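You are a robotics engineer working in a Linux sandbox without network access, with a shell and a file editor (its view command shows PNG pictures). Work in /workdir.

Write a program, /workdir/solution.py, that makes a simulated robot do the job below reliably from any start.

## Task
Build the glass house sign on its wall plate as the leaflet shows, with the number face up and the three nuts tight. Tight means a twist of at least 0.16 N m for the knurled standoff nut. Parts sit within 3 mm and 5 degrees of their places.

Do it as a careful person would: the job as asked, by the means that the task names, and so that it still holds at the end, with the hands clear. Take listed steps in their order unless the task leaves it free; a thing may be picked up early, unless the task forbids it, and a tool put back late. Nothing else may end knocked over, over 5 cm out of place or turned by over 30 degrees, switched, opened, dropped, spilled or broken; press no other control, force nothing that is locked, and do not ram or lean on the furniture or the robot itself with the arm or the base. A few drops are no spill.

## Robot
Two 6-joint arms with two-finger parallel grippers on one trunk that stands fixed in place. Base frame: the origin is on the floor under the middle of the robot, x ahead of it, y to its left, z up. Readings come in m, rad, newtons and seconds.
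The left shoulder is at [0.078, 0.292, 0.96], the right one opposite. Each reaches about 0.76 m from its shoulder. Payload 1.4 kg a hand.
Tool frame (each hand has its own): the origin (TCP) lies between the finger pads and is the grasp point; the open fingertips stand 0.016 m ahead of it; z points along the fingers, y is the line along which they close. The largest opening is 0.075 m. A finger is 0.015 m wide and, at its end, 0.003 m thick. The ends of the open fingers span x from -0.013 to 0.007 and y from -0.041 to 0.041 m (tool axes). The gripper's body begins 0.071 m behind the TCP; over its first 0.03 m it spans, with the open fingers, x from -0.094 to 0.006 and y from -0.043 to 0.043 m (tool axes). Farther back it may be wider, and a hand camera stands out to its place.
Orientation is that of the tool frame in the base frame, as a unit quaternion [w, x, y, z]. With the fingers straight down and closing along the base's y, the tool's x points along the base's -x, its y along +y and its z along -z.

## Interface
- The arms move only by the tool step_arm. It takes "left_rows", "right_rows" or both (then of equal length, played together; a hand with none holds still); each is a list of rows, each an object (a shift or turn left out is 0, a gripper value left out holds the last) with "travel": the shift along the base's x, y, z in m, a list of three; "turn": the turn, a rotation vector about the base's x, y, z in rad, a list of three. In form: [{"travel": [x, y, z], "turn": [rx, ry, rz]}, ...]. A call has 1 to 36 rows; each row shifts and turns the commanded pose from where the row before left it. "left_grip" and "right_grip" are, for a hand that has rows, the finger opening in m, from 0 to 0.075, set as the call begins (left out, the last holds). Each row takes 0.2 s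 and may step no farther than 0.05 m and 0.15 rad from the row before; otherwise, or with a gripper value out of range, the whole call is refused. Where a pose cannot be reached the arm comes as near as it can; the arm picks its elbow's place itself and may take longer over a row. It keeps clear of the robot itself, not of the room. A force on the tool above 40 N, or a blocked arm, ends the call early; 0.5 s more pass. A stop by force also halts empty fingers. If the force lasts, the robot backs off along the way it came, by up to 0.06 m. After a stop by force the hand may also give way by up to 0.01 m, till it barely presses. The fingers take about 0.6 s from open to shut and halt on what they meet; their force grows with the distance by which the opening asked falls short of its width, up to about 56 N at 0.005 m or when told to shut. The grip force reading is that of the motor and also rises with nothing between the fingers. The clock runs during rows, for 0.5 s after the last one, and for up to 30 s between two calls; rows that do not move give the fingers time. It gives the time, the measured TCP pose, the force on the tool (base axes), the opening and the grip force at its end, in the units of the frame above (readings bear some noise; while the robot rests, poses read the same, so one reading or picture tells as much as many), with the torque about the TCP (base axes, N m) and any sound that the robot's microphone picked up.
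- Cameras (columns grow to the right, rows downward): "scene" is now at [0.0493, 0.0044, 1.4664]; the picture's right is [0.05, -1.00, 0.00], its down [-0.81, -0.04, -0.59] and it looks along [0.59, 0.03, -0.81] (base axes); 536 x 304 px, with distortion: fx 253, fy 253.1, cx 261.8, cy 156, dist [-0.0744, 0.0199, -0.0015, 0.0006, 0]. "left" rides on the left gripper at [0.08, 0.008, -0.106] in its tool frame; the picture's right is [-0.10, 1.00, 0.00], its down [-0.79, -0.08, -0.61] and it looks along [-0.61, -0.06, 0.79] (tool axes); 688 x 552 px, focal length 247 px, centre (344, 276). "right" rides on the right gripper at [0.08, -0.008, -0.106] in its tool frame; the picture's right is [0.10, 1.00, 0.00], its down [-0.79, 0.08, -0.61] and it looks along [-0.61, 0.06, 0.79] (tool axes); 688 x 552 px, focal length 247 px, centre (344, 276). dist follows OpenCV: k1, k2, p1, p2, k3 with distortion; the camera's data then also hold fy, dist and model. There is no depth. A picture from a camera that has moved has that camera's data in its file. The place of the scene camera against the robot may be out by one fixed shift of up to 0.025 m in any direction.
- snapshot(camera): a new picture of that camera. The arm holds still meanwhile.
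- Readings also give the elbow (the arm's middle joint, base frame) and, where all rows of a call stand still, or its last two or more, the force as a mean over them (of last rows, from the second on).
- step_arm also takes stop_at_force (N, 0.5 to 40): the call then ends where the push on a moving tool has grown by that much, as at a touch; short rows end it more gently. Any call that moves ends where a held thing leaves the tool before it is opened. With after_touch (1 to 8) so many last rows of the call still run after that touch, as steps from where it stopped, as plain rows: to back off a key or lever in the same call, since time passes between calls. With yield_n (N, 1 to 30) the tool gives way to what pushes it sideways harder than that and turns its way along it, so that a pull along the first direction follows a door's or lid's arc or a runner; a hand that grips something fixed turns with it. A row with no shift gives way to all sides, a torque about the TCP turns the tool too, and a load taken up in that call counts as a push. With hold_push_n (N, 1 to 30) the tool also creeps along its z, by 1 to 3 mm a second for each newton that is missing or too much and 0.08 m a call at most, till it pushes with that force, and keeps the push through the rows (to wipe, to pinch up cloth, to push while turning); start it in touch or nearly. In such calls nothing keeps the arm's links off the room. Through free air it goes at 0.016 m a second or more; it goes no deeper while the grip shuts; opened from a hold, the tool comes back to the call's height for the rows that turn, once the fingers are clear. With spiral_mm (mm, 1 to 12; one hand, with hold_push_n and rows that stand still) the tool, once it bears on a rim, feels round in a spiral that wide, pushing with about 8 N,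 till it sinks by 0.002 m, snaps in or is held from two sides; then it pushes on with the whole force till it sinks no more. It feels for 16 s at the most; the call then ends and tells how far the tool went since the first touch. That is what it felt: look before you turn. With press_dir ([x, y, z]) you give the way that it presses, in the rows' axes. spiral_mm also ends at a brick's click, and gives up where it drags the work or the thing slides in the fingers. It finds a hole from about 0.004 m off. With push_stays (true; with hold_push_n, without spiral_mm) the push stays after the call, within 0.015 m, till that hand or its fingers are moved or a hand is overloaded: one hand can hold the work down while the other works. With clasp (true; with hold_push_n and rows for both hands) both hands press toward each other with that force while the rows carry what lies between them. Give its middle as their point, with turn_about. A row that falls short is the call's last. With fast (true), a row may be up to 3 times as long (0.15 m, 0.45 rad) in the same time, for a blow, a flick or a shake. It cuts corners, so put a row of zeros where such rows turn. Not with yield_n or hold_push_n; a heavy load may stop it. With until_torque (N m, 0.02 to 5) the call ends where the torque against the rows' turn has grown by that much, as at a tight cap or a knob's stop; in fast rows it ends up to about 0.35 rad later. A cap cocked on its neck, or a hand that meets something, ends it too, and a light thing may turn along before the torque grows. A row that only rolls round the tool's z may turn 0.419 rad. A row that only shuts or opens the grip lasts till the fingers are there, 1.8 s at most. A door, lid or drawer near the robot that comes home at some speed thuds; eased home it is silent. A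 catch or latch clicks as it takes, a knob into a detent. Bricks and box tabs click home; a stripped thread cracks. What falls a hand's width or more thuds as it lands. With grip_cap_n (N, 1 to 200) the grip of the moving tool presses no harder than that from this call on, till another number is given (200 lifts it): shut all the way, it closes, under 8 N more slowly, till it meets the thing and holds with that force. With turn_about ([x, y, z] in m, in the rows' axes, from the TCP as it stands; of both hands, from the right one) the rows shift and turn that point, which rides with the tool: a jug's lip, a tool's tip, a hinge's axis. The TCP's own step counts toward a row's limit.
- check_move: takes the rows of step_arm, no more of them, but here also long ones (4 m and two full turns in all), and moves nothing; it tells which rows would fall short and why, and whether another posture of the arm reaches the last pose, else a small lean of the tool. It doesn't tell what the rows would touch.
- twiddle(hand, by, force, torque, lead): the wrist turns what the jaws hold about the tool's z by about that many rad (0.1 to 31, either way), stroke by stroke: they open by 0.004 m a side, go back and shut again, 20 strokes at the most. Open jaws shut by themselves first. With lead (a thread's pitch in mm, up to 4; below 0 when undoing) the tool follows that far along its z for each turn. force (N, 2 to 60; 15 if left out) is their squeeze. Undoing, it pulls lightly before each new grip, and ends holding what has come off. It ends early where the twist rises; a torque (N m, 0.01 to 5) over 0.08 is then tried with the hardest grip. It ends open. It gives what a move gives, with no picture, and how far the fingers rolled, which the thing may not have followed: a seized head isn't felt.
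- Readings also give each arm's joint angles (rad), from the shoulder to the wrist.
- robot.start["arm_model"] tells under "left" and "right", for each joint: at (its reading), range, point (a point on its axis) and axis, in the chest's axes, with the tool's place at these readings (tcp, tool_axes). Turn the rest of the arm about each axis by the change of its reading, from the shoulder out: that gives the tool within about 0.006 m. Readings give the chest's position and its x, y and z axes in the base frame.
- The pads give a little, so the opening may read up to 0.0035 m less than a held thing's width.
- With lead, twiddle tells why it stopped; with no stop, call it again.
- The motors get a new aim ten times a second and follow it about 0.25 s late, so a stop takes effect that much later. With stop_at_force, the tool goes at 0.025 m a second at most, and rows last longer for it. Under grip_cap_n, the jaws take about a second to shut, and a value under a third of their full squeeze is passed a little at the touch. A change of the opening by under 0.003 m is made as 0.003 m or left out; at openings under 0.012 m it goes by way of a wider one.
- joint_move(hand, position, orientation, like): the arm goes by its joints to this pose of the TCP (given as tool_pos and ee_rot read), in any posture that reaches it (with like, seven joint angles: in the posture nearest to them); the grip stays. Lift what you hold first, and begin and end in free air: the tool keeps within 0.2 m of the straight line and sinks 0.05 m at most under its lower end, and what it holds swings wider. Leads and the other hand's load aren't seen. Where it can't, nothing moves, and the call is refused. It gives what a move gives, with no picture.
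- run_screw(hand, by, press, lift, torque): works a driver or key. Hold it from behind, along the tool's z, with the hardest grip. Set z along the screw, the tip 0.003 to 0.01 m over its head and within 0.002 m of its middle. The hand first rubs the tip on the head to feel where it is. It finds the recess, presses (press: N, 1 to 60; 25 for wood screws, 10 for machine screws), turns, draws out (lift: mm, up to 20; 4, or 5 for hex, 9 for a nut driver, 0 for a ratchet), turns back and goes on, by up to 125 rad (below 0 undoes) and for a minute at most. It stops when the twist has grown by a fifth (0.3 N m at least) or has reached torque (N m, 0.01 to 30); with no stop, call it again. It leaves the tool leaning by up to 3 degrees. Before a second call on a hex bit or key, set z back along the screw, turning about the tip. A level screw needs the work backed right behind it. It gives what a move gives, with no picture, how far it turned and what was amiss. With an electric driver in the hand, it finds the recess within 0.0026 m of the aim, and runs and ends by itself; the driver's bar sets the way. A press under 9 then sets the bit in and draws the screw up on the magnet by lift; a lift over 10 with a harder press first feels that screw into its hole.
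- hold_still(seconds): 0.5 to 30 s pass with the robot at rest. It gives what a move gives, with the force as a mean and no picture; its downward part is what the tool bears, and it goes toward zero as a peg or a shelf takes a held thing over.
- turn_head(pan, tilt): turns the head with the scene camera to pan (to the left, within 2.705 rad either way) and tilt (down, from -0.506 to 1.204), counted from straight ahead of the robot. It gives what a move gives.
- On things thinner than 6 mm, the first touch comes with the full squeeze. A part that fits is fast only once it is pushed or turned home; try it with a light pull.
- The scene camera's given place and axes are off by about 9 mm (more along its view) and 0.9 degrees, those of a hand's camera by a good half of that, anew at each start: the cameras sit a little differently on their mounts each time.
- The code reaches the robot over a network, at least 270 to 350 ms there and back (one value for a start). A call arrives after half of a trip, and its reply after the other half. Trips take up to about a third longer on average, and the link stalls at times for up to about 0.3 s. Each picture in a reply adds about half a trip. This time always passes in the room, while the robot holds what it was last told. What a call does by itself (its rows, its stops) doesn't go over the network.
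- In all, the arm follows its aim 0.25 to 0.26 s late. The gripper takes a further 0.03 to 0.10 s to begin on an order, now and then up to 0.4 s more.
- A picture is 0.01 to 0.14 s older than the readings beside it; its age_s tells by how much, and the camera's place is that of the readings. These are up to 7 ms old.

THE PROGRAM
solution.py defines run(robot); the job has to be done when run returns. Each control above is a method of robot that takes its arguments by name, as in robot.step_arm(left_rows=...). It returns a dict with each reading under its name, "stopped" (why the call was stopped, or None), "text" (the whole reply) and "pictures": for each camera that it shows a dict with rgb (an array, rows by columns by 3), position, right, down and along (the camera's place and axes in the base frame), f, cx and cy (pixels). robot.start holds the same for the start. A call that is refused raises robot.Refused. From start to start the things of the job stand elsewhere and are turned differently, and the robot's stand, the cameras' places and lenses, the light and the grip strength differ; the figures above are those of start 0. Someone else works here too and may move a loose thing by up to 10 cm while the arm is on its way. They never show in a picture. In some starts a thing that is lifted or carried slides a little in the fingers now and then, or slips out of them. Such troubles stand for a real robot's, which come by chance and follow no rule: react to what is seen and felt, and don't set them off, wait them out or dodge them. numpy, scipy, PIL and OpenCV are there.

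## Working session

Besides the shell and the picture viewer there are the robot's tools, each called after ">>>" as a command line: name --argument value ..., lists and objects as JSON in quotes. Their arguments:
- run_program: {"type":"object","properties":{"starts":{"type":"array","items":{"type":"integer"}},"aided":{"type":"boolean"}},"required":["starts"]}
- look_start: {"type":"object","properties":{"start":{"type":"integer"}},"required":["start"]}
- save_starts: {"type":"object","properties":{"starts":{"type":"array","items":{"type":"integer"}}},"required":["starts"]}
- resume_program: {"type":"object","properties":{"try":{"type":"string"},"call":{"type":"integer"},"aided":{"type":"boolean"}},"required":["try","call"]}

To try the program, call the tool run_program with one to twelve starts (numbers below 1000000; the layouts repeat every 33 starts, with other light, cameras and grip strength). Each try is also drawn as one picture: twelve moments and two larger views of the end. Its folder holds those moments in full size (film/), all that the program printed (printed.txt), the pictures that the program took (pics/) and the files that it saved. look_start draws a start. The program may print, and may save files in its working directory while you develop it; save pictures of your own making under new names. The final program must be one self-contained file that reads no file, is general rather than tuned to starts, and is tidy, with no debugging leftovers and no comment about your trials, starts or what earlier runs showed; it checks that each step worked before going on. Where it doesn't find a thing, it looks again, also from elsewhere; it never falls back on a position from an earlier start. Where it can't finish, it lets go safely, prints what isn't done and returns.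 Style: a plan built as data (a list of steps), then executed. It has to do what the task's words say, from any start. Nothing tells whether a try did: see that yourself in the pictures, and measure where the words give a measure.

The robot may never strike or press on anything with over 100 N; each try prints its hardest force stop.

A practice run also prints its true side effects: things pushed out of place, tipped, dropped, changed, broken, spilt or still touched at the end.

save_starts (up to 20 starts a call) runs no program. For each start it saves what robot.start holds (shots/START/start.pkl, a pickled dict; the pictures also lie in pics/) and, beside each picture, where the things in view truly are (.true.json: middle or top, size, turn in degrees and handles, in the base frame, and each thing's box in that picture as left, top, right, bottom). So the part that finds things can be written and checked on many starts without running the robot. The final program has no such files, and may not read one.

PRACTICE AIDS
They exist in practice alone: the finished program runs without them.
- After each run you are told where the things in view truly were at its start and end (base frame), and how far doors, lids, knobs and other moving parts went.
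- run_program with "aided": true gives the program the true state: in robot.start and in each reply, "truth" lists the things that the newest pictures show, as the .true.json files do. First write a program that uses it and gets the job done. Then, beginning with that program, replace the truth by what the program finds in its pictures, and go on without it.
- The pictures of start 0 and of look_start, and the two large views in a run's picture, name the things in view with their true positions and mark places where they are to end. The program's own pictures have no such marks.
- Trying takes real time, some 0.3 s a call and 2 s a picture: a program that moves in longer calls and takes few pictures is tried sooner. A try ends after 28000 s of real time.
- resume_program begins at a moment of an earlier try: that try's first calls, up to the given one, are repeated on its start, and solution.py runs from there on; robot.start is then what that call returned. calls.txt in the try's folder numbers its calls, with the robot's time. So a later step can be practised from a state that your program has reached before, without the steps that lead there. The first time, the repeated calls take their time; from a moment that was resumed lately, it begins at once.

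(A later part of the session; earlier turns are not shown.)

```bash
cd /workdir && cat kit.py arm.py find.py
```

```text
from vis import *

# The kit, in the board's frame: its origin is on the mat under the wall plate's middle.
STUDS = [0.05 * np.array([np.cos(a), np.sin(a), 0]) for a in np.radians([0, 120, 240])]
MAT_TOP = 0.76
STUD_TOP = 0.123
POST_TOP = 0.06
PLATE_PLACE = (0.0008, 0.0002, 0.0004)
POSTS = {"green": (0.02, 0.235), "clear": (0.02, -0.235)}
MAT_FRONT, MAT_BACK, MAT_SIDE = -0.179, 0.137, 0.347
ROW_X = -0.13
ROW_Y = {"long": (0.206, 0.258, 0.31), "short": (0.05, 0.102, 0.154),
         "bush": (-0.05, -0.102, -0.154), "nut": (-0.206, -0.258, -0.31)}
RADIUS = {"long": 0.0093, "short": 0.0093, "bush": 0.0103, "nut": 0.0113, "green": 0.0673, "clear": 0.0824}
HEIGHT = {"long": 0.028, "short": 0.016, "bush": 0.005, "nut": 0.0145, "green": 0.005, "clear": 0.005}
SEAT = {"long": 0.0552, "green": 0.0834, "short": 0.0886, "clear": 0.1047, "bush": 0.1098, "nut": 0.1148}
WEIGHT = {"long": 0.15, "short": 0.1, "bush": 0.0, "nut": 0.15, "green": 1.75, "clear": 2.6}
SMALL, TWO_ENDED = ("long", "short", "bush", "nut"), ("bush", "nut")
# How far a part's foot reaches under its origin.
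FOOT = {"long": 0, "short": 0, "bush": 0.0038, "nut": 0, "green": 0, "clear": 0}
# Runs of the outline of the number on the clear disc, in mm, with the paint on their left.
NUMBER = [[(-15.7, 27.3), (-16.1, 3.8)], [(-10.6, 5.2), (-10.4, 19.2)], [(7.7, 12.4), (-10.5, 27.7)],
          [(-5.7, 17.6), (7.6, 6.2), (16.1, 3.9), (23.1, 7.1), (26.0, 14.6)], [(24.5, -28.9), (24.9, -5.4)],
          [(19.4, -6.8), (19.1, -21.3)], [(17.6, -22.3), (-16.1, -7.7)], [(-16.2, -13.4), (22.5, -29.6)]]


def box(lo, hi):
    return np.array([(x, y, z) for x in (lo[0], hi[0]) for y in (lo[1], hi[1]) for z in (lo[2], hi[2])])


def board_shapes():
    """The mat's rim, the nest, the posts and the bushes' holders; then the board, the table and the leaflet's room."""
    rim = [line([MAT_BACK, -MAT_SIDE, 0], [MAT_BACK, MAT_SIDE, 0], X, MAT),
           line([MAT_FRONT, -MAT_SIDE, -0.001], [MAT_FRONT, MAT_SIDE, -0.001], -X, MAT)]
    rim += [line([MAT_FRONT, s * MAT_SIDE, 0], [MAT_BACK, s * MAT_SIDE, 0], s * Y, MAT) for s in (-1, 1)]
    nest = [(0.058 * np.cos(a), 0.058 * np.sin(a)) for a in np.radians(np.arange(30, 360, 60))]
    return ([Marks(Edges.join(rim)), Block(nest, 0, 0.05, WOOD, top=False)]
            + [Cylinder(0.0338, 0, POST_TOP, WOOD, at=at, top=False) for at in POSTS.values()]
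            + [Cylinder(0.0086, 0, 0.012, WOOD, at=(ROW_X, y), top=False) for y in ROW_Y["bush"]]
            + [Lump(box((-0.181, -0.35, -0.02), (0.14, 0.35, -0.001))), Lump(box((-0.4, -0.7, -0.06), (0.4, 0.7, -0.02))),
               Lump(box((0.15, -0.35, -0.02), (0.3, 0.35, 0.25)))])


def plate_shapes():
    shapes = [Block([s[:2] for s in STUDS], 0.05, SEAT["long"], ANY, rounding=0.0148)]
    for s in STUDS:
        shapes += [Cylinder(0.003, SEAT["long"] + 0.001, STUD_TOP - 0.002, ANY, at=s, top=False, bottom=False),
                   Cylinder(0.0018, STUD_TOP - 0.001, STUD_TOP, ANY, at=s, bottom=False)]
    return shapes


def part_shapes(kind, contrast=LIGHT):
    """A part's shapes. Its origin is the middle of its underside (of a bush: of its flange's underside).

    The last shape of a disc shows how it is turned."""
    r, h = RADIUS[kind], HEIGHT[kind]
    if kind == "nut":
        return [Cylinder(r, 0, h - 0.0015, contrast, top=False), Cylinder(r - 0.0013, h - 0.0015, h, contrast, bottom=False)]
    if kind == "bush":
        return [Cylinder(r, 0, h, contrast), Cylinder(0.0049, -FOOT[kind], 0, contrast, top=False)]
    if kind == "green":
        return [Cylinder(r, 0, h, GREEN), Marks(Edges.join([circle(0.005, s + h * Z, MINT) for s in STUDS]), Z)]
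    if kind == "clear":
        inner = circle(0.0715, h * Z)
        ring, number = [circle(0.0755, h * Z, LIGHT), Edges(inner.points, inner.step, -inner.out, LIGHT)], []
        for run in NUMBER:
            p = np.c_[np.array(run) * 1e-3, np.full(len(run), h)]
            number += [line(a, b, np.cross(unit(b - a), Z), LIGHT, 0.0003) for a, b in zip(p, p[1:])]
        return [Cylinder(r, 0, h, MINT), Marks(Edges.join(ring), Z), Marks(Edges.join(number), Z)]
    return [Cylinder(r, 0, h, contrast)]


def bore_marks(kind):
    """The dark mouths of a small part's bore; a nut is closed at its top."""
    ends = [(-FOOT[kind], -Z)] + [(HEIGHT[kind], Z)] * (kind != "nut")
    return [Marks(circle(0.0034, z * Z, DARK), way) for z, way in ends]


class Part(Body):
    """A loose part of the kit, till it has a stud."""

    def __init__(self, kind, pose, parent):
        super().__init__(kind, pose, parent, part_shapes(kind), resting(1.5, 1.5 if kind in POSTS else 0.02))
        self.stud, self.home = None, pose

    def middle(self):
        return self.world()(HEIGHT[self.name] / 2 * Z)

    def axis(self):
        return self.world().R[:, 2]

    def width(self, R):
        """Its width between the fingers of a tool with these axes."""
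        return HEIGHT[self.name] + FOOT[self.name] if abs(self.axis() @ R[:, 1]) > 0.7 else 2 * RADIUS[self.name]


def rest_place(kind, i=0):
    """Where the kit's layout has a part."""
    if kind in POSTS:
        return np.array([*POSTS[kind], POST_TOP])
    return np.array([ROW_X, ROW_Y[kind][i], 0.012 if kind == "bush" else 0.0])


# A finger in the tool's frame, in mm (x, y outward from its pad, z): runs of its outline with their outward ways,
# and the corners of its two convex pieces.
FINGER = [([(-6.7, 0, 14.7), (-16, 0, 5), (-26, 0.5, -6.7), (-39.4, 1.3, -23.1)], (-1, 0, 1)),
          ([(5.9, 3.2, 14), (5.9, 6.3, -4), (6, 7.7, -11.7), (5.9, 16.3, -31.9), (6, 22.9, -47.9)], (0, 1, 0)),
          ([(5, 0, 16), (-7, 0, 16)], (0, -1, 0.3)),
          ([(6, 0.3, 16), (6, 2.7, 16)], (0, 0, 1))]
FINGER_PIECES = [[(6, 0, 16), (-8, 0, 16), (6, 3, 16), (-8, 3, 16), (6, 0, -12), (6, 8, -12), (-31, 0, -12), (-31, 8, -12)],
                 [(6, 0, -12), (6, 8, -12), (-31, 0, -12), (-31, 8, -12), (6, 0, -70), (6, 30, -60),
                  (-94, 0, -50), (-94, 28, -53), (-94, 0, -70), (-94, 28, -70)]]


def on_finger(points, side, opening):
    return (np.array(points) * 1e-3 + opening / 2 * Y) * [1, side, 1]


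def finger_marks(opening):
    runs = []
    for side in (-1, 1):
        for points, out in FINGER:
            p = on_finger(points, side, opening)
            runs += [line(a, b, np.array(out) * [1, side, 1], DARK, 0.0002) for a, b in zip(p, p[1:])]
    return [Marks(Edges.join(runs))]


@lru_cache(64)
def gripper_shapes(opening, margin=0.0):
    """The fingers, grown by a margin, the gripper's body and the wrist."""
    grown = box([-margin] * 3, [margin] * 3) if margin else np.zeros((1, 3))
    fingers = [Lump((on_finger(piece, side, opening)[:, None] + grown).reshape(-1, 3))
               for side in (-1, 1) for piece in FINGER_PIECES]
    return fingers + [Lump(box((-0.096, -0.046, -0.101), (0.008, 0.046, -0.069))), Lump(box((-0.08, -0.036, -0.23), (-0.008, 0.036, -0.1)))]


def camera_shapes(mount):
    """The hand camera's housing and its stalk."""
    housing = mount(box([-0.012, -0.012, -0.02], [0.012, 0.012, 0.002]))
    return [Lump(housing), Lump(np.r_[box((0.0, -0.006, -0.098), (0.008, 0.006, -0.082)), mount.p + box([-0.006] * 3, [0.006] * 3)])]
from kit import *

JOINTS = [0, 1, 3, 4, 5, 6]
FRICTION = np.radians([0.16, 0.33, 0.27, 0.24, 0.22, 0.2])
PLAY = np.radians([0.13, 0, 0, 0, 0, 0])
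STIFFNESS = np.array([80, 80, 80, 10, 10, 10])
# The elbow's room counts for less, since a stretched arm is hard to steer.
ROOM = np.array([1, 1, 0.15, 1, 1, 1])
# The wrist has to stay ahead of this point or above it, or it meets the trunk.
TRUNK = np.array([0.207, 0, 0.92])
OPEN = 0.075
NO_LOAD = (0.0, np.zeros(3))
NEUTRAL = np.array([0, 0.5, 1.8, -0.2, 1.57, 0])
# Balls (x, y, z, radius) that fill out the wrist, the gripper, its open fingers and its camera.
HAND_BALLS = np.array([(-0.044, 0, -0.14, 0.045), (-0.044, 0, -0.085, 0.06), (0.075, 0, -0.11, 0.03), (0.035, 0, -0.1, 0.02)]
                      + [(x, side * y, z, r) for side in (-1, 1) for x, y, z, r in ((-0.025, 0.03, -0.04, 0.035), (0, 0.025, 0, 0.022))])


def facing(yaw, pitch, roll=0.0):
    """The tool's axes: fingers leaning by pitch from straight down, toward yaw (degrees)."""
    yaw, pitch, roll = np.radians([yaw, pitch, roll])
    return rot(yaw * Z) @ rot(-pitch * Y) @ np.diag([-1.0, 1, -1]) @ rot(roll * Z)


def heading(way):
    return np.degrees(np.arctan2(way[1], way[0]))


class Arm:
    """One arm: its kinematics, and what pictures have shown of the error in its readings.

    The joints are soft: each comes to rest off its aim by its sag, give or take its friction."""

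    def __init__(self, start, side):
        self.side, self.sign = side, 1 if side == "left" else -1
        model, chest = start["arm_model"][side], np.array(start["chest position"])
        self.zero, self.limits = np.array(model["at"])[JOINTS], np.array(model["range"])[JOINTS] + [0.002, -0.002]
        self.pivots, self.axes = np.array(model["point"])[JOINTS] + chest, unit(np.array(model["axis"])[JOINTS])
        u, _, vt = np.linalg.svd(np.array(model["tool_axes"]).T)
        self.tip = Pose(model["tcp"] + chest, u @ vt)
        self.sightings, self.leftovers = [], None
        self.offset, self.stand, self.slack = np.zeros(6), np.zeros(3), np.zeros(6)
        self.load, self.way_out = NO_LOAD, None
        self.tool = Body(side, Pose(), doubt=spread(25, 4))
        along = unit(np.array([-0.609, -0.06 * self.sign, 0.791]))
        down = unit(np.cross(along, [-0.098 * self.sign, 0.995, 0]))
        self.camera = Body("camera", Pose([0.0797, 0.008 * self.sign, -0.106], np.c_[np.cross(down, along), down, along]), self.tool)
        self.fittings = camera_shapes(self.camera.pose)
        self.q = np.array(start[side + "_joint angles"])[JOINTS]
        self.read(start)
        self.aim = self.q.copy()

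    def links(self, q):
        """The tool's pose at these joint angles as the robot reckons it, and the joints' pivots and axes."""
        R, p, pivots, axes = np.eye(3), np.zeros(3), [], []
        for pivot, axis, angle in zip(self.pivots, self.axes, q - self.zero):
            pivots.append(R @ pivot + p)
            axes.append(R @ axis)
            R = R @ rot(axis * angle)
            p = pivots[-1] - R @ pivot
        return Pose(p, R) @ self.tip, pivots, axes

    def nominal(self, q):
        """The tool's pose at these joint angles as the robot reckons it, and its Jacobian."""
        pose, pivots, axes = self.links(q)
        return pose, np.r_[np.cross(axes, pose.p - pivots).T, np.transpose(axes)]

    def balls(self, q, cargo):
        """The middles and radii of balls that fill out the forearm, the hand, and points of a cargo in the tool's frame."""
        pose, pivots, _ = self.links(q)
        middles = np.r_[np.linspace(pivots[2], pivots[3], 7), pivots[4:], pose(HAND_BALLS[:, :3]), pose(cargo)]
        return middles, np.r_[np.full(9, 0.04), HAND_BALLS[:, 3], np.full(len(cargo), 0.005)]

    def chain(self, q):
        """The tool's true pose at these joint readings, and its Jacobian."""
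        pose, J = self.nominal(q + self.offset)
        error = slide(self.stand)
        if self.leftovers:
            places, errors, last = self.leftovers
            distance = ((places - q) ** 2).sum(1)
            w = 1 / (0.15 ** 2 + distance) ** 2
            error = error + w @ errors / (w.sum() + 10) + last * np.exp(-distance[-1] / 0.4 ** 2)
        return pose.moved(error), J

    def sighted(self):
        """Keeps what a picture has shown of the tool's true pose, and fits the joints' offsets and the arm's stand anew."""
        here = self.now()
        self.sightings = [s for s in self.sightings if np.linalg.norm(s[0] - here) > 0.1] + [(here, self.tool.pose)]
        noise = np.repeat([0.0012, 0.005], 3)
        prior = 1 / np.r_[np.full(6, np.radians(2.5)), 0.025, 0.025, 0.012]
        self.leftovers = None
        for _ in range(2):
            A, b = [np.diag(prior)], [-prior * np.r_[self.offset, self.stand]]
            for q, seen in self.sightings:
                pose, J = self.chain(q)
                A.append(np.c_[J, np.eye(6, 3)] / noise[:, None])
                b.append(seen.minus(pose) / noise)
            step = np.linalg.lstsq(np.concatenate(A), np.concatenate(b), rcond=None)[0]
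            self.offset, self.stand = self.offset + step[:6], self.stand + step[6:]
        errors = np.array([seen.minus(self.chain(q)[0]) for q, seen in self.sightings])
        self.leftovers = [np.array([q for q, _ in self.sightings]), errors, np.zeros(6)]
        self.leftovers[2] = self.tool.pose.minus(self.chain(here)[0])

    def now(self):
        """The joint readings, with the play between motor and link."""
        return self.q + self.slack

    def read(self, reply):
        """Takes in new readings; the tool's position has finer digits than the joint angles."""
        q = np.array(reply[self.side + "_joint angles"])[JOINTS]
        pose, J = self.nominal(q)
        q = q + J[:3].T @ np.linalg.solve(J[:3] @ J[:3].T + 0.003 * np.eye(3), reply[self.side + "_tool_pos"] - pose.p)
        way = np.linalg.norm(q - self.q)
        far = 0.3 if len(self.sightings) > 3 else 0.8
        self.tool.doubt = self.tool.doubt + J @ J.T * np.radians(0.02 + 0.08 * min(way / 0.01, 1) + far * min(way, 1)) ** 2
        self.slack = np.clip(self.slack - (q - self.q), -PLAY, PLAY)
        self.q, self.opening = q, reply[self.side + "_opening"]
        self.force, self.torque = np.array(reply[self.side + "_force"]), np.array(reply[self.side + "_wrist_torque"])
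        self.tool.pose, self.tool.shapes = self.chain(self.now())[0], gripper_shapes(round(self.opening, 3), 0.0012)

    def solve(self, pose, q=None):
        """Joint angles for a tool pose, and by how much (rad) they keep inside their limits and off the trunk."""
        q = self.now() if q is None else q
        scale = np.repeat([1, 0.2], 3)
        for _ in range(25):
            now, J = self.chain(q)
            miss = pose.minus(now) * scale
            if np.linalg.norm(miss) < 5e-5:
                aim, wrist = q - self.sag(q), self.links(q)[1][3]
                return q, min(*ROOM * (aim - self.limits[:, 0]), *self.limits[:, 1] - aim, 4 * (wrist - TRUNK)[::2].max())
            J = J * scale[:, None]
            step = np.linalg.solve(J.T @ J + 1e-5 * np.eye(6), J.T @ miss)
            q = q + step * min(1, 0.5 / np.abs(step).max())
        return q, -1.0

    def sag(self, q):
        """How far the joints settle off their aims, under the load (its weight, and its place in the tool's frame)."""
        weight, place = self.load
        if not weight:
            return np.zeros(6)
        pose, J = self.chain(q)
        return J.T @ np.r_[-weight * Z, np.cross(pose.R @ place, -weight * Z)] / STIFFNESS

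    def pushing(self, pose, force):
        """The aim at which the fingertips, held up at this tool pose, push with a force."""
        q = self.solve(pose)[0]
        return np.clip(q + self.chain(q)[1].T @ np.r_[force, np.cross(0.016 * pose.R[:, 2], force)] / STIFFNESS, *self.limits.T)

    def aims(self, path, pace):
        """Joint aims, one a row, that take the arm through these joint angles in spite of friction and play."""
        aims, last = [self.aim], self.now()
        for q in path:
            end = q - self.sag(q) + (FRICTION + PLAY) * np.clip((q - last) / np.radians(0.15), -1, 1)
            end = np.clip(end, *self.limits.T)
            step = self.nominal(end)[0].minus(self.nominal(aims[-1])[0])
            n = int(max(np.linalg.norm(step[:3]) / pace, np.linalg.norm(step[3:]) / 0.14, np.abs(end - aims[-1]).max() / 0.2)) + 1
            aims += list(np.linspace(aims[-1], end, n + 1)[1:])
            last = q
        return aims[1:]

    def nudged(self, move):
        """The aim that makes a small move. A joint that turns back has first to cross its friction and play."""
        J = self.chain(self.now())[1] * np.repeat([1, 0.2], 3)[:, None]
        step = np.linalg.solve(J.T @ J + 2e-4 * np.eye(6), J.T @ (move * np.repeat([1, 0.2], 3)))
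        way = np.sign(step) * (np.abs(step) > np.radians(0.04))
        idle = np.clip((self.q - self.aim - self.sag(self.q)) * way + FRICTION, 0, 2 * FRICTION) + self.slack * way + PLAY
        return np.clip(self.aim + step + 0.5 * way * idle, *self.limits.T)

    def rows(self, aims):
        """The rows for step_arm that lead through these aims."""
        rows, last = [], self.aim
        for aim in aims:
            for n in range(1, 30):
                poses = [self.nominal(q)[0] for q in np.linspace(last, aim, n + 1)]
                steps = [b.minus(a) for a, b in zip(poses, poses[1:])]
                if all(np.linalg.norm(s[:3]) < 0.0495 and np.linalg.norm(s[3:]) < 0.149 for s in steps):
                    break
            rows += [{"travel": s[:3].tolist(), "turn": s[3:].tolist()} for s in steps]
            last = aim
        return rows

    def learn(self, way, gain):
        """Corrects the aim, which the robot doesn't tell, from where the joints came to rest after a free move that ended this way."""
        lag = self.q - self.aim - self.sag(self.q)
        error = np.where(np.abs(way) > np.radians(0.08), lag + FRICTION * np.sign(way), lag - np.clip(lag, -FRICTION, FRICTION))
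        self.aim = self.aim + gain * error

    def bearing(self, point):
        """The way from the shoulder to a point, in degrees."""
        return heading(point - self.pivots[0])

    def room(self, poses, enough=0.0):
        """How far (rad) the joints keep inside their limits at these poses; it gives up once that is not enough."""
        q, least = NEUTRAL, 1.0
        for pose in poses:
            q, room = self.solve(pose, q)
            least = min(least, room)
            if least <= enough:
                break
        return least

    def drawn_in(self, pose):
        """The pose, drawn toward the shoulder by as little as brings it well within reach."""
        home = unit((self.pivots[0] - pose.p) * [1, 1, 0])
        poses = (pose.moved(back * home) for back in np.arange(0, 0.25, 0.01))
        return next((p for p in poses if self.room([p], 0.06) > 0.06), pose)

    def eased(self, pose, pivot):
        """The pose, leaned about a pivot by as little as brings it within reach."""
        across = rot(np.radians(self.bearing(pose([0, 0, -0.186]))) * Z) @ Y
        for lean in sorted(np.radians(np.arange(-10, 10.1, 0.5)), key=abs):
            leaned = Pose(pivot, rot(lean * across)) @ Pose(-pivot) @ pose
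            if self.room([leaned]) > 0.012:
                return leaned
        return pose
from arm import *


def supports(things):
    """Points on the table and on the tops of the things, with room above them for a small part."""
    board = things[0].pose
    grid = board(list(product(np.arange(-0.33, 0.2, 0.004), np.arange(-0.52, 0.52, 0.004), [0]))) * [1, 1, 0]
    solids = [(body.world(), shape) for body in things if body.name not in SMALL for shape in body.solids()]
    points = []
    for place, shape in solids:
        top = place(shape.cloud)[:, 2].max()
        if top < board.p[2] + STUD_TOP - 0.005:
            points.append(grid[outside(shape, place.inv()(grid + (top - 0.002) * Z)) < 0] + top * Z)
    points = np.concatenate(points)
    for place, shape in solids:
        points = points[outside(shape, place.inv()(points + 0.008 * Z)) > 0.004]
    return points


def paleness(view, points):
    """How much paler the picture is at these points than a part's width from them; nan where they are not in view."""
    pc = view.camera.world().inv()(points)
    uv, size = view.picture.project(pc), 0.012 * view.picture.f[0] / np.maximum(pc[:, 2], 0.02)
    seen = (pc[:, 2] > 0.05) & view.picture.inside(uv, 10)
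    seen[seen] = view.clear(points[seen])
    for body in view.bodies:
        if body.name in SMALL:
            seen &= np.linalg.norm(uv - view.pixels(body.middle()), axis=1) > size
    right = unit(np.cross(pc, Y))
    around = np.stack([np.cos(a) * right + np.sin(a) * np.cross(unit(pc), right) for a in np.arange(12) * np.pi / 6], 1)
    blue = cv2.GaussianBlur(view.picture.img[..., 2], (0, 0), 1.5)
    inner, outer = (np.concatenate([view.picture.sample(some, blue) for some in np.array_split(view.picture.project(pc[:, None] + r * around), 4)])
                    for r in (0.0055, 0.02))
    inner, outer = inner.mean(1), np.sort(outer, 1)[:, 7]
    return np.where(seen, (inner - outer) / (0.1 + inner + outer), np.nan)


def blobs(views, points, near, count):
    """The points at which the pictures agree best on a pale thing that the model lacks, with a leaning to near ones."""
    pale = np.array([paleness(view, points + 0.008 * Z) for view in views])
    score = np.nansum(np.tanh(4 * pale), 0) / (np.isfinite(pale).sum(0) + 1) - np.linalg.norm((points - near)[:, :2], axis=1)
    found = []
    for _ in range(count):
        found.append(points[score.argmax()])
        score[np.linalg.norm(points - found[-1], axis=1) < 0.014] = -np.inf
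    return found


def rest_poses(kind, point, turns):
    """The ways in which a small part may rest on a point."""
    h, two_ended = HEIGHT[kind], kind in TWO_ENDED
    poses = [Pose(point + FOOT[kind] * Z)] + [Pose(point + h * Z, rot(np.pi * X))] * two_ended
    for angle in np.arange(0, np.pi * (1 + two_ended), np.pi / turns):
        R = rot(angle * Z) @ rot(np.pi / 2 * Y)
        poses.append(Pose(point + RADIUS[kind] * Z - h / 2 * R[:, 2], R))
    return poses


Match = namedtuple("Match", "evidence score pose")


def match(views, kind, poses, moves, on_stud=False):
    """The best fit of a small part to the pictures, from any of these poses by any of these moves.

    On a stud it may stand before the white leaflet, so any edge counts there, though for less."""
    body = Part(kind, None, None)
    body.shapes = part_shapes(kind, ANY) if on_stud else part_shapes(kind, PALE) + bore_marks(kind)
    views = [View(view.picture, view.camera, view.bodies + [body]) for view in views]
    matches = []
    for body.pose in poses:
        score = scan(views, body, moves, spacing=1) - 0.15 * on_stud
        matches.append(Match((score - 0.3) * sum(len(view.uv) for view in views), score, body.pose))
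    return max(matches, key=lambda m: m.evidence)


def find_turn(views, disc, span):
    """Turns a disc about its axis, by up to span rad, so that its holes or its number fall on the pictures."""
    shown = disc.shapes[-1].fixed
    marks = Body("marks", Pose(), disc, [Marks(Edges(shown.points, shown.step, shown.out, ANY), Z)])
    scan([View(view.picture, view.camera, view.bodies + [marks]) for view in views], marks,
         lattice((turn(disc.world().R[:, 2]), span, 0.01)), spacing=1.5, toll=0.1)
    if np.abs(marks.pose.minus(Pose())).max() > 1e-6: __import__("devlog").note("  turned", np.degrees(rotvec(marks.pose.R)[2]).round(1))  # DEV
    disc.pose = disc.pose @ marks.pose
```

```bash
cd /workdir && cat vis.py; cat devlog.py dev_solution.py
```

```text
from collections import namedtuple
from functools import cached_property, lru_cache
from itertools import product

import cv2
import numpy as np
from scipy.ndimage import gaussian_filter1d
from scipy.spatial import ConvexHull
from scipy.spatial.distance import cdist
from scipy.spatial.transform import Rotation

X, Y, Z = np.eye(3)


def rot(w):
    """Rotation matrix of a rotation vector."""
    return cv2.Rodrigues(np.asarray(w, float))[0]


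def rotvec(R):
    """Rotation vector of a rotation matrix."""
    s = np.array([R[2, 1] - R[1, 2], R[0, 2] - R[2, 0], R[1, 0] - R[0, 1]]) / 2
    c, n = (np.trace(R) - 1) / 2, np.linalg.norm(s)
    if c < -0.9:
        return cv2.Rodrigues(R)[0].ravel()
    return s * (np.arctan2(n, c) / n if n > 1e-12 else 1.0)


def unit(v):
    return v / np.maximum(np.linalg.norm(v, axis=-1, keepdims=True), 1e-12)


class Pose:
    """A rigid placement: rotation R and position p."""

    def __init__(self, p=(0, 0, 0), R=None):
        self.p, self.R = np.array(p, float), np.eye(3) if R is None else R

    def __matmul__(self, other):
        return Pose(self.p + self.R @ other.p, self.R @ other.R)

    def __call__(self, points):
        return np.asarray(points, float) @ self.R.T + self.p

    def inv(self):
        return Pose(-self.R.T @ self.p, self.R.T)

    def moved(self, d):
        """Shifted by d[:3] and turned about its own origin by d[3:], in the parent's axes."""
        return Pose(self.p + d[:3], rot(d[3:]) @ self.R if len(d) > 3 else self.R)

    def minus(self, other):
        return np.r_[self.p - other.p, rotvec(self.R @ other.R.T)]


class Picture:
    """A camera picture with its lens model."""

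    def __init__(self, data):
        self.img = data["rgb"].astype(np.float32) / 255
        self.f = np.array([data["f"], data.get("fy", data["f"])])
        self.c = np.array([data["cx"], data["cy"]]) - 0.5
        self.dist = data.get("dist")
        u, _, vt = np.linalg.svd(np.c_[data["right"], data["down"], data["along"]])
        self.given = Pose(data["position"], u @ vt)

    def project(self, pc):
        xy = pc[..., :2] / np.maximum(pc[..., 2:], 1e-3)
        if self.dist is not None:
            k1, k2, p1, p2, k3 = self.dist
            x, y = xy[..., 0], xy[..., 1]
            r2 = np.minimum(x * x + y * y, 3.0)
            g = 1 + r2 * (k1 + r2 * (k2 + r2 * k3))
            xy = np.stack([x * g + 2 * p1 * x * y + p2 * (r2 + 2 * x * x),
                           y * g + p1 * (r2 + 2 * y * y) + 2 * p2 * x * y], -1)
        return xy * self.f + self.c

    def inside(self, uv, margin=3):
        h, w = self.img.shape[:2]
        return ((uv > margin) & (uv < np.array([w, h]) - 1 - margin)).all(-1)

    def sample(self, uv, img=None):
        uv = uv.astype(np.float32)
        return cv2.remap(self.img if img is None else img, uv[..., 0], uv[..., 1],
                         cv2.INTER_LINEAR, borderMode=cv2.BORDER_REPLICATE)

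    @cached_property
    def gradients(self):
        """The slopes of the colours along rows and columns, relative to the brightness there."""
        level = 0.15 + cv2.GaussianBlur(self.img.mean(2), (0, 0), 2)
        soft = cv2.GaussianBlur(self.img, (0, 0), 1.2)
        return [cv2.Sobel(soft, cv2.CV_32F, *d, scale=1 / 8) / level[..., None] for d in ((1, 0), (0, 1))]


# How the colour changes from outside an edge to its inside; ANY takes every change.
ANY, LIGHT, DARK, WOOD, MAT, GREEN, MINT, PALE = range(8)
CONTRAST = np.array([[0, 0, 0], [.33, .34, .33], [-.33, -.34, -.33], [1.0, .1, -.7],
                     [-.9, -.3, .6], [-1.2, .5, .1], [-.4, 1.0, -.1], [-.2, .2, 1.0]])


class Edges:
    """Points on edges, with the step to the next point, the outward way and the kind of contrast."""

    def __init__(self, points, step, out, kind):
        self.points = points
        self.step, self.out = np.broadcast_to(step, points.shape), np.broadcast_to(out, points.shape)
        self.kind = np.broadcast_to(kind, len(points))

    def __getitem__(self, keep):
        return Edges(self.points[keep], self.step[keep], self.out[keep], self.kind[keep])

    @staticmethod
    def join(items):
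        return Edges(*(np.concatenate([getattr(e, k) for e in items]) for k in ("points", "step", "out", "kind")))


def line(a, b, out, kind, trim=0.001):
    a, b = np.array(a, float), np.array(b, float)
    way, length = unit(b - a), np.linalg.norm(b - a)
    n = max(1, int((length - 2 * trim) / 0.001))
    along = trim + (np.arange(n) + 0.5) * (length - 2 * trim) / n
    return Edges(a + along[:, None] * way, way * (length - 2 * trim) / n, np.array(out, float), kind)


def circle(radius, centre=(0, 0, 0), kind=ANY, arc=(0, 2 * np.pi)):
    n = max(6, int((arc[1] - arc[0]) * max(radius, 0.005) / 0.001))
    a = arc[0] + (np.arange(n) + 0.5) * (arc[1] - arc[0]) / n
    out = np.c_[np.cos(a), np.sin(a), 0 * a]
    return Edges(radius * out + centre, np.cross(Z, out) * radius * (arc[1] - arc[0]) / n, out, kind)


class Prism:
    """An upright convex solid between two heights. Its rims give edges where they form its outline."""

    def __init__(self, rim, z0, z1, kind, top=True, bottom=True):
        self.rim, self.z0, self.z1, self.kind = rim, z0, z1, kind
        self.caps = [(z, way) for z, way, used in ((z1, 1, top), (z0, -1, bottom)) if used]
        some = rim[::max(1, len(rim.points) // 18)]
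        walls = np.c_[some.out, -(some.out * some.points).sum(1)]
        self.planes = np.r_[walls, [[0, 0, 1, -z1], [0, 0, -1, z0]]]
        self.cloud = np.concatenate([rim.points[::5] + z * Z for z in np.linspace(z0, z1, int((z1 - z0) / 0.008) + 2)])

    def edges(self, eye):
        faces = ((eye - self.rim.points) * self.rim.out).sum(1) > 0
        found = self.sides(eye)
        for z, way in self.caps:
            e = self.rim[faces != ((eye[2] - z) * way > 0)]
            found.append(Edges(e.points + z * Z, e.step, e.out + way * Z, self.kind))
        return found

    def sides(self, eye):
        return []


class Cylinder(Prism):
    def __init__(self, radius, z0, z1, kind, at=(0, 0), **more):
        self.radius, self.at = radius, np.array([at[0], at[1], 0.0])
        super().__init__(circle(radius, self.at), z0, z1, kind, **more)

    def sides(self, eye):
        d = (eye - self.at)[:2]
        if np.hypot(*d) <= self.radius or self.z1 - self.z0 < 0.0035:
            return []
        angles = np.arctan2(d[1], d[0]) + np.array([-1, 1]) * np.arccos(self.radius / np.hypot(*d))
        outs = np.c_[np.cos(angles), np.sin(angles), [0, 0]]
        return [line(self.at + self.radius * o + self.z0 * Z, self.at + self.radius * o + self.z1 * Z,
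                     o, self.kind, 0.0007) for o in outs]


class Block(Prism):
    """A prism over a polygon whose corners run anticlockwise; they may be rounded."""

    def __init__(self, corners, z0, z1, kind, rounding=0.0, **more):
        self.corners = np.c_[corners, np.zeros(len(corners))]
        ends = np.roll(self.corners, -1, 0)
        self.outs = np.cross(unit(ends - self.corners), Z)
        self.rounding, rim = rounding, []
        for a, b, before, out in zip(self.corners, ends, np.roll(self.outs, 1, 0), self.outs):
            if rounding:
                start = np.arctan2(before[1], before[0])
                rim.append(circle(rounding, a, arc=(start, start + np.arccos(before @ out))))
            rim.append(line(a + rounding * out, b + rounding * out, out, kind, 0 if rounding else 0.002))
        super().__init__(Edges.join(rim), z0, z1, kind, **more)

    def sides(self, eye):
        if self.rounding or self.z1 - self.z0 < 0.01:
            return []
        faces = ((eye - self.corners) * self.outs).sum(1) > 0
        return [line(self.corners[i] + self.z0 * Z, self.corners[i] + self.z1 * Z,
                     self.outs[i] + self.outs[i - 1], self.kind, 0.003)
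                for i in range(len(faces)) if faces[i] != faces[i - 1]]


class Marks:
    """Fixed edges, seen only from the side that they face, if one is given."""
    planes = None

    def __init__(self, edges, facing=None):
        self.fixed, self.facing = edges, facing

    def edges(self, eye):
        if self.facing is None:
            return [self.fixed]
        return [self.fixed[unit(eye - self.fixed.points) @ self.facing > 0.2]]


class Lump:
    """A convex solid that is in the way but gives no edges."""

    def __init__(self, points):
        self.cloud, self.planes = points, np.unique(ConvexHull(points).equations.round(7), axis=0)

    def edges(self, eye):
        return []


class Body:
    """A frame that rides on its parent and carries shapes."""

    def __init__(self, name, pose, parent=None, shapes=(), doubt=None):
        self.name, self.pose, self.parent, self.shapes, self.doubt = name, pose, parent, list(shapes), doubt

    def hand_over(self, parent, doubt):
        """Lets the body ride on another parent from now on."""
        self.pose, self.parent, self.doubt = parent.world().inv() @ self.world(), parent, doubt

    def solids(self):
        return [shape for shape in self.shapes if shape.planes is not None]

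    def cloud(self):
        return np.concatenate([shape.cloud for shape in self.solids()])

    def world(self):
        return self.parent.world() @ self.pose if self.parent else self.pose

    def chain(self):
        return [self] + (self.parent.chain() if self.parent else [])


def outside(solid, points):
    """How far these points lie outside a convex solid."""
    return (points @ solid.planes[:, :3].T + solid.planes[:, 3]).max(1)


def hidden(eye, points, planes, slack=0.0008):
    """Which points a convex solid hides from the eye."""
    start = planes[:, :3] @ eye + planes[:, 3] + slack
    rate = (points - eye) @ planes[:, :3].T
    t = -start / np.where(np.abs(rate) < 1e-12, 1e-12, rate)
    enter = np.where(rate < 0, t, 0).max(1)
    leave = np.where(rate >= 0, t, 1).min(1)
    return enter < leave


class View:
    """A picture, the body that is its camera, and the bodies to be seen in it."""

    def __init__(self, picture, camera, bodies):
        self.picture, self.camera, self.bodies = picture, camera, list(bodies)

    def pixels(self, points):
        return self.picture.project(self.camera.world().inv()(points))

    def clear(self, points):
        """Which of these world points no solid hides."""
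        seen, eye = np.ones(len(points), bool), self.camera.world().p
        for body in self.bodies:
            back = body.world().inv()
            for shape in body.solids():
                if seen.any():
                    seen[seen] = ~hidden(back(eye), back(points[seen]), shape.planes)
        return seen

    def sample(self, spacing=2.5, only=None):
        """Picks the model's visible edge points, evenly spaced in the picture, and closer on small things."""
        cam = self.camera.world()
        picked, owner = [circle(0.01)[:0]], [np.zeros(0, int)]
        for i, body in enumerate(self.bodies):
            to_cam = cam.inv() @ body.world()
            eye = to_cam.inv().p
            found = [e for shape in body.shapes for e in shape.edges(eye)] if only is None or body in only else []
            if not found:
                continue
            e = Edges.join(found)
            pc = to_cam(e.points)
            uv = self.picture.project(pc)
            ok = (pc[:, 2] > 0.02) & self.picture.inside(uv, 6)
            length = np.linalg.norm(self.picture.project(to_cam(e.points + e.step)) - uv, axis=1) * ok
            pace = np.clip(length.sum() / 80, 0.4 * spacing, spacing)
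            ok &= np.diff(np.floor(np.cumsum(np.minimum(length, pace)) / pace), prepend=0) > 0
            picked.append(e[ok])
            owner.append(np.full(ok.sum(), i))
        self.edges, self.owner = Edges.join(picked), np.concatenate(owner)
        seen = self.clear(self.placed(self.edges.points))
        self.edges, self.owner = self.edges[seen], self.owner[seen]
        self.uv = self.pixels(self.placed(self.edges.points))
        way = unit(self.pixels(self.placed(self.edges.points + 0.1 * self.edges.step)) - self.uv)
        out = self.pixels(self.placed(self.edges.points + 1e-4 * self.edges.out)) - self.uv
        self.normal = np.c_[way[:, 1], -way[:, 0]]
        self.normal *= np.where((self.normal * out).sum(1) < 0, -1, 1)[:, None]
        # Close to the camera a small error spans many pixels, so misfits are counted in coarser units there.
        self.grain = np.clip(0.22 / np.linalg.norm(self.placed(self.edges.points) - cam.p, axis=1), 1, 3)[:, None]

    def placed(self, points):
        result = np.empty_like(points)
        for i in np.unique(self.owner):
            result[self.owner == i] = self.bodies[i].world()(points[self.owner == i])
        return result

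    def search(self, reach):
        """Finds, for each model point, the picture's edge within reach along its normal."""
        self.sample()
        if not len(self.uv):
            self.found, self.weight = self.uv, np.zeros(0)
            return
        offsets = np.arange(-np.ceil(reach) - 3, np.ceil(reach) + 3.1, 0.5)
        along = self.uv[:, None] + offsets[None, :, None] * (self.normal * self.grain)[:, None]
        side = np.c_[-self.normal[:, 1], self.normal[:, 0]][:, None]
        profile = sum(self.picture.sample(along + t * side) for t in (-1, 0, 1)) / 3

        def strength(values):
            slope = -2 * gaussian_filter1d(values, 1.6, axis=1, order=1, mode="nearest")
            signed = np.einsum("nsc,nc->ns", slope, CONTRAST[self.edges.kind])
            return np.where((self.edges.kind == ANY)[:, None], np.linalg.norm(slope, axis=2) / 1.73, signed)

        g = strength(profile) / (0.15 + profile.mean((1, 2)))[:, None]
        peak = (g >= np.roll(g, 1, 1)) & (g > np.roll(g, -1, 1)) & (np.abs(offsets) <= reach)
        score = np.where(peak, np.sqrt(np.clip(g, 0, 0.2)) * np.exp(-0.5 * (offsets / (0.8 * reach)) ** 2), 0)
        best, rows = np.clip(score.argmax(1), 3, len(offsets) - 4), np.arange(len(g))
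        self.weight = np.where(score.max(1) > 0, np.clip((g[rows, best] - 0.02) / 0.05, 0, 1), 0)
        # Blur is even in linear light, so the edge's exact place is taken there.
        g = strength(profile ** 2.2)
        best = best - 1 + g[rows[:, None], best[:, None] + np.arange(-1, 2)].argmax(1)
        a, b, c = g[rows, best - 1], g[rows, best], g[rows, best + 1]
        offset = offsets[best] + 0.25 * np.clip((a - c) / np.minimum(a - 2 * b + c, -1e-9), -2, 2)
        self.found = self.uv + offset[:, None] * self.normal * self.grain

    def misfit(self):
        return ((self.found - self.pixels(self.placed(self.edges.points))) * self.normal / self.grain).sum(1)

    def slopes(self, free):
        """How far each edge point moves along its normal for small moves of the free bodies."""
        points = self.placed(self.edges.points)
        uv = self.pixels(points)
        pull = np.stack([((self.pixels(points + 1e-6 * a) - uv) * self.normal).sum(1) / 1e-6 for a in (X, Y, Z)], 1) / self.grain
        J = np.zeros((len(points), 6 * len(free)))
        for k, body in enumerate(free):
            sign = np.array([body in b.chain() for b in self.bodies], float)[self.owner] - (body in self.camera.chain())
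            if not sign.any():
                continue
            axes = body.parent.world().R if body.parent else np.eye(3)
            J[:, 6 * k:6 * k + 3] = sign[:, None] * pull @ axes
            J[:, 6 * k + 3:6 * k + 6] = sign[:, None] * np.cross(points - body.world().p, pull) @ axes
        return J

    def hits(self, bodies=None):
        """For each edge point of these bodies, whether it lies on an edge of the picture."""
        mine = np.array([bodies is None or b in bodies for b in self.bodies])[self.owner]
        return ((self.weight > 0.2) & (np.abs(self.misfit()) < 1.2))[mine]


def spread(shift, turn):
    """A covariance from standard deviations in mm and degrees (one value, or one for each axis)."""
    return np.diag(np.r_[np.broadcast_to(shift, 3) * 1e-3, np.radians(np.broadcast_to(turn, 3))] ** 2)


def resting(shift, turn=0.02):
    """The doubt (mm, degrees) in the pose of a thing that lies flat on its support."""
    return spread([shift, shift, 0.02], [0.02, 0.02, turn])


def fit(views, priors, reaches=(5, 3, 2, 2), swell=0.0):
    """Moves the bodies in priors ({body: (pose, covariance)}) till the model's edges lie on the pictures'.

    Returns the covariance of each."""
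    free = list(priors)
    stiff = [np.linalg.inv(priors[b][1]) for b in free]
    for reach in reaches:
        for view in views:
            view.search(reach)
        for scale in (0.5 * reach, 0.35 * reach, 0.3 * reach):
            H, g = np.zeros((6 * len(free),) * 2), np.zeros(6 * len(free))
            for k, body in enumerate(free):
                H[6 * k:6 * k + 6, 6 * k:6 * k + 6] = stiff[k]
                g[6 * k:6 * k + 6] = stiff[k] @ priors[body][0].minus(body.pose)
            for view in views:
                if len(view.weight):
                    r, J = view.misfit(), view.slopes(free)
                    w = view.weight / (1 + (r / scale) ** 2) ** 2 / (0.45 * reach) ** 2
                    H, g = H + J.T @ (w[:, None] * J), g + J.T @ (w * r)
                    # Blur and shading swell or shrink each outline a little, so its size tells nothing of its distance.
                    for i in np.unique(view.owner) if swell else ():
                        own = w * (view.owner == i)
                        share = 1 / (own.sum() + 1 / swell ** 2)
                        H, g = H - share * np.outer(own @ J, own @ J), g - share * (own @ J) * (own @ r)
            step = np.linalg.solve(H, g)
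            for k, body in enumerate(free):
                body.pose = body.pose.moved(step[6 * k:6 * k + 6])
    cov = np.linalg.inv(H)
    return {b: cov[6 * k:6 * k + 6, 6 * k:6 * k + 6] for k, b in enumerate(free)}


def lattice(*axes):
    """All sums of one move from each axis. An axis is (direction, span, step); a direction has six numbers."""
    lines = [np.outer(np.arange(-round(span / step), round(span / step) + 1) * step, way) for way, span, step in axes]
    return np.array([np.sum(moves, 0) for moves in product(*lines)])


def slide(way):
    return np.r_[way, 0, 0, 0]


def turn(way):
    return np.r_[0, 0, 0, way]


def scan(views, body, moves, pivot=None, spacing=3.0, toll=0.0):
    """Gives the body the one of these moves (world axes, turns about the pivot) that best lays the model on the pictures.

    Any move at all pays the toll, and the longest a little more. Returns the score, of which 1 is the most."""
    pivot = body.world().p if pivot is None else pivot
    R = Rotation.from_rotvec(moves[:, 3:]).as_matrix()
    shift = pivot + moves[:, :3] - R @ pivot
    score, count = np.zeros(len(moves)), 0
    for view in views:
        carried = body in view.camera.chain()
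        view.sample(spacing, [b for b in view.bodies if (body in b.chain()) != carried])
        if not len(view.uv):
            continue
        points, kind = view.placed(view.edges.points), view.edges.kind
        for part in np.array_split(np.arange(len(moves)), len(moves) * len(points) // 200000 + 1):
            if carried:
                uv = view.pixels((points - shift[part, None]) @ R[part])
            else:
                uv = view.pixels(points @ R[part].transpose(0, 2, 1) + shift[part, None])
            slope = sum(view.picture.sample(uv, g) * n[:, None] for g, n in zip(view.picture.gradients, view.normal.T))
            strength = np.where(kind == ANY, np.linalg.norm(slope, axis=2) / 1.73, -(slope * CONTRAST[kind]).sum(2))
            score[part] += (np.tanh(strength / 0.06) * view.picture.inside(uv)).sum(1)
        count += len(points)
    score = score / max(count, 20)
    length = np.linalg.norm(moves / np.maximum(np.abs(moves).max(0), 1e-9), axis=1)
    best = (score - toll * ((length > 0) + 0.3 * length)).argmax()
    if count:
        moved = Pose(shift[best], R[best]) @ body.world()
        body.pose = body.parent.world().inv() @ moved if body.parent else moved
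    return score[best]


def aim_camera(view, body, reach):
    """Turns the body that carries the camera so that the model falls on the picture, from up to reach pixels off."""
    cam, pixel = view.camera.world(), 1 / view.picture.f[0]
    right, down, along = (turn(axis) for axis in cam.R.T)
    for span, step, roll in ((reach, 3, 0.1 * reach), (3, 1.5, 1.5)):
        score = scan([view], body, lattice((right, span * pixel, step * pixel), (down, span * pixel, step * pixel),
                                           (along, np.radians(roll), np.radians(step / 2))), cam.p, 7)
    return score


def agreement(views, bodies=None):
    """The share of the bodies' edge points that lie on an edge of the pictures; None where too little is in view."""
    good = np.concatenate([view.hits(bodies) for view in views])
    return good.mean() if len(good) >= 12 else None
import pickle, time, builtins, os
import numpy as np
np.set_printoptions(linewidth=200, suppress=True, precision=4, legacy="1.25")
T0 = time.time()
os.getcwd() == "/workdir" or os.makedirs("log", exist_ok=True)
STATE = dict(calls=0, move=0.0, pic=0.0, pics=0, n=0, recent=[], reply={}, truth=None)


def note(*a):
    with open("dev.txt", "a") as f:
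        builtins.print(*a, file=f)


def fmt(d):
    d = np.asarray(d)
    return "[" + " ".join("%.1f" % v for v in d[:3] * 1e3) + (" ; " + " ".join("%.1f" % v for v in np.degrees(d[3:])) if len(d) > 3 else "") + "]"


class Spy:
    def __init__(self, robot):
        self.robot, self.start, self.Refused = robot, robot.start, robot.Refused
        for t in robot.start.get("truth") or []:
            if "board" in t["name"]:
                STATE["C"] = np.array([t["centre"][0] + 0.02, t["centre"][1], 0.76])

    def __getattr__(self, name):
        def call(**k):
            t = time.time()
            STATE["calls"] += 1
            r = getattr(self.robot, name)(**k)
            if r.get("truth"):
                STATE["truth"] = r["truth"]
                for x in r["truth"]:
                    if "board" in x["name"] and "C" not in STATE:
                        STATE["C"] = np.array([x["centre"][0] + 0.02, x["centre"][1], 0.76])
            if name == "snapshot":
                STATE["pic"] += time.time() - t
                STATE["pics"] += 1
                STATE["recent"] = STATE["recent"][-3:] + [(k["camera"], r["pictures"][k["camera"]])]
            else:
                STATE["move"] += time.time() - t
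                STATE["reply"] = {a: b for a, b in r.items() if a not in ("pictures", "truth")}
                odd = [l for l in r["text"].split("\n") if ("reach" in l or "sound" in l or "stop" in l or "heard" in l or "left the" in l) and "so far" not in l]
                if odd:
                    note("   !!", r["time"], odd)
            return r
        return call


def state(c):
    B = c.bodies() + [a.camera for a in c.arms]
    return [(b.name, b.pose.p, b.pose.R, B.index(b.parent) if b.parent else None) for b in B], [a.opening for a in c.arms]


def record(c, kind, tag, n, views=None, priors=None, seek=None):
    if kind == "state":
        STATE["before"] = state(c)
        return
    STATE["n"] += 1
    B = c.bodies()
    pickle.dump(dict(tag=tag, before=STATE["before"], state=state(c), pics=STATE["recent"][-n:], truth=STATE["truth"], reply=STATE["reply"],
                     priors={B.index(b): (p.p, p.R, cov) for b, (p, cov) in priors.items() if b in B}), open("log/%03d.pkl" % STATE["n"], "wb"))
    from vis import agreement, Pose
    out = []
    for k, b in enumerate(B):
        if b in priors and (b.name in ("left", "right") or b in (seek or ())):
            was = Pose(*STATE["before"][0][k][1:3])
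            tool = b.name in ("left", "right")
            out.append(f"| {b.name} {fmt(b.pose.minus(was))} " + "/".join("%.2f" % (agreement([v], None if tool else [b]) or -1) for v in views if not tool or v.camera.parent is b))
    note("look#%d" % STATE["n"], tag, *out)


NAMES = {"long": "long", "short": "short", "bush": "bush", "nut": "nut", "green": "green", "clear": "clear", "plate": "plate"}


def truth(c, body):
    """True place relative to the true board, mm."""
    if not STATE["truth"] or STATE.get("C") is None:
        return ""
    p = c.board.pose.inv()(body.middle() if hasattr(body, "middle") else body.world().p)
    T = [t for t in STATE["truth"] if NAMES[body.name] in t["name"]]
    if not T:
        return ""
    t = min(T, key=lambda t: np.linalg.norm(t["centre"] - STATE["C"] - p))
    return f"true {np.round((t['centre'] - STATE['C']) * 1e3).astype(int)} y{t['yaw']:.0f} t{t['tilt']}"


def checkpoint(c, name):
    robot, c.robot = c.robot, None
    pickle.dump((c, {k: STATE[k] for k in ("calls", "n", "C") if k in STATE}), open(f"ck_{name}.pkl", "wb"))
    c.robot = robot
    note(f"=== {name}: calls {STATE['calls']} sim {STATE['reply'].get('time')} real {time.time() - T0:.0f} cpu {time.process_time():.0f} move {STATE['move']:.0f} pic {STATE['pic']:.0f}/{STATE['pics']}")


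def nut_yaw(c, nut):
    T = [t for t in STATE["truth"] or [] if "nut" in t["name"]]
    if not T or "C" not in STATE:
        return 0
    p = c.board.pose.inv()(nut.middle())
    return min(T, key=lambda t: np.linalg.norm(t["centre"] - STATE["C"] - p))["yaw"]


def dump(c):
    STATE["troubles"] = STATE.get("troubles", 0) + 1
    for part in c.lost + [p for a in c.arms for p in c.held(a)]:
        for t in STATE["truth"] or []:
            if NAMES[part.name] in t["name"] and "C" in STATE:
                note("    is", part.name, np.round((t["centre"] - STATE["C"]) * 1e3).astype(int), "y", t["yaw"], "t", t["tilt"])
    checkpoint(c, "t%d" % STATE["troubles"])
import os, sys, traceback
os.environ["OMP_NUM_THREADS"] = "1"
sys.path.insert(0, "/workdir")
import job
from job import *


def run(robot):
    try:
        job.run(Spy(robot))
    except Exception:
        note(traceback.format_exc())
```

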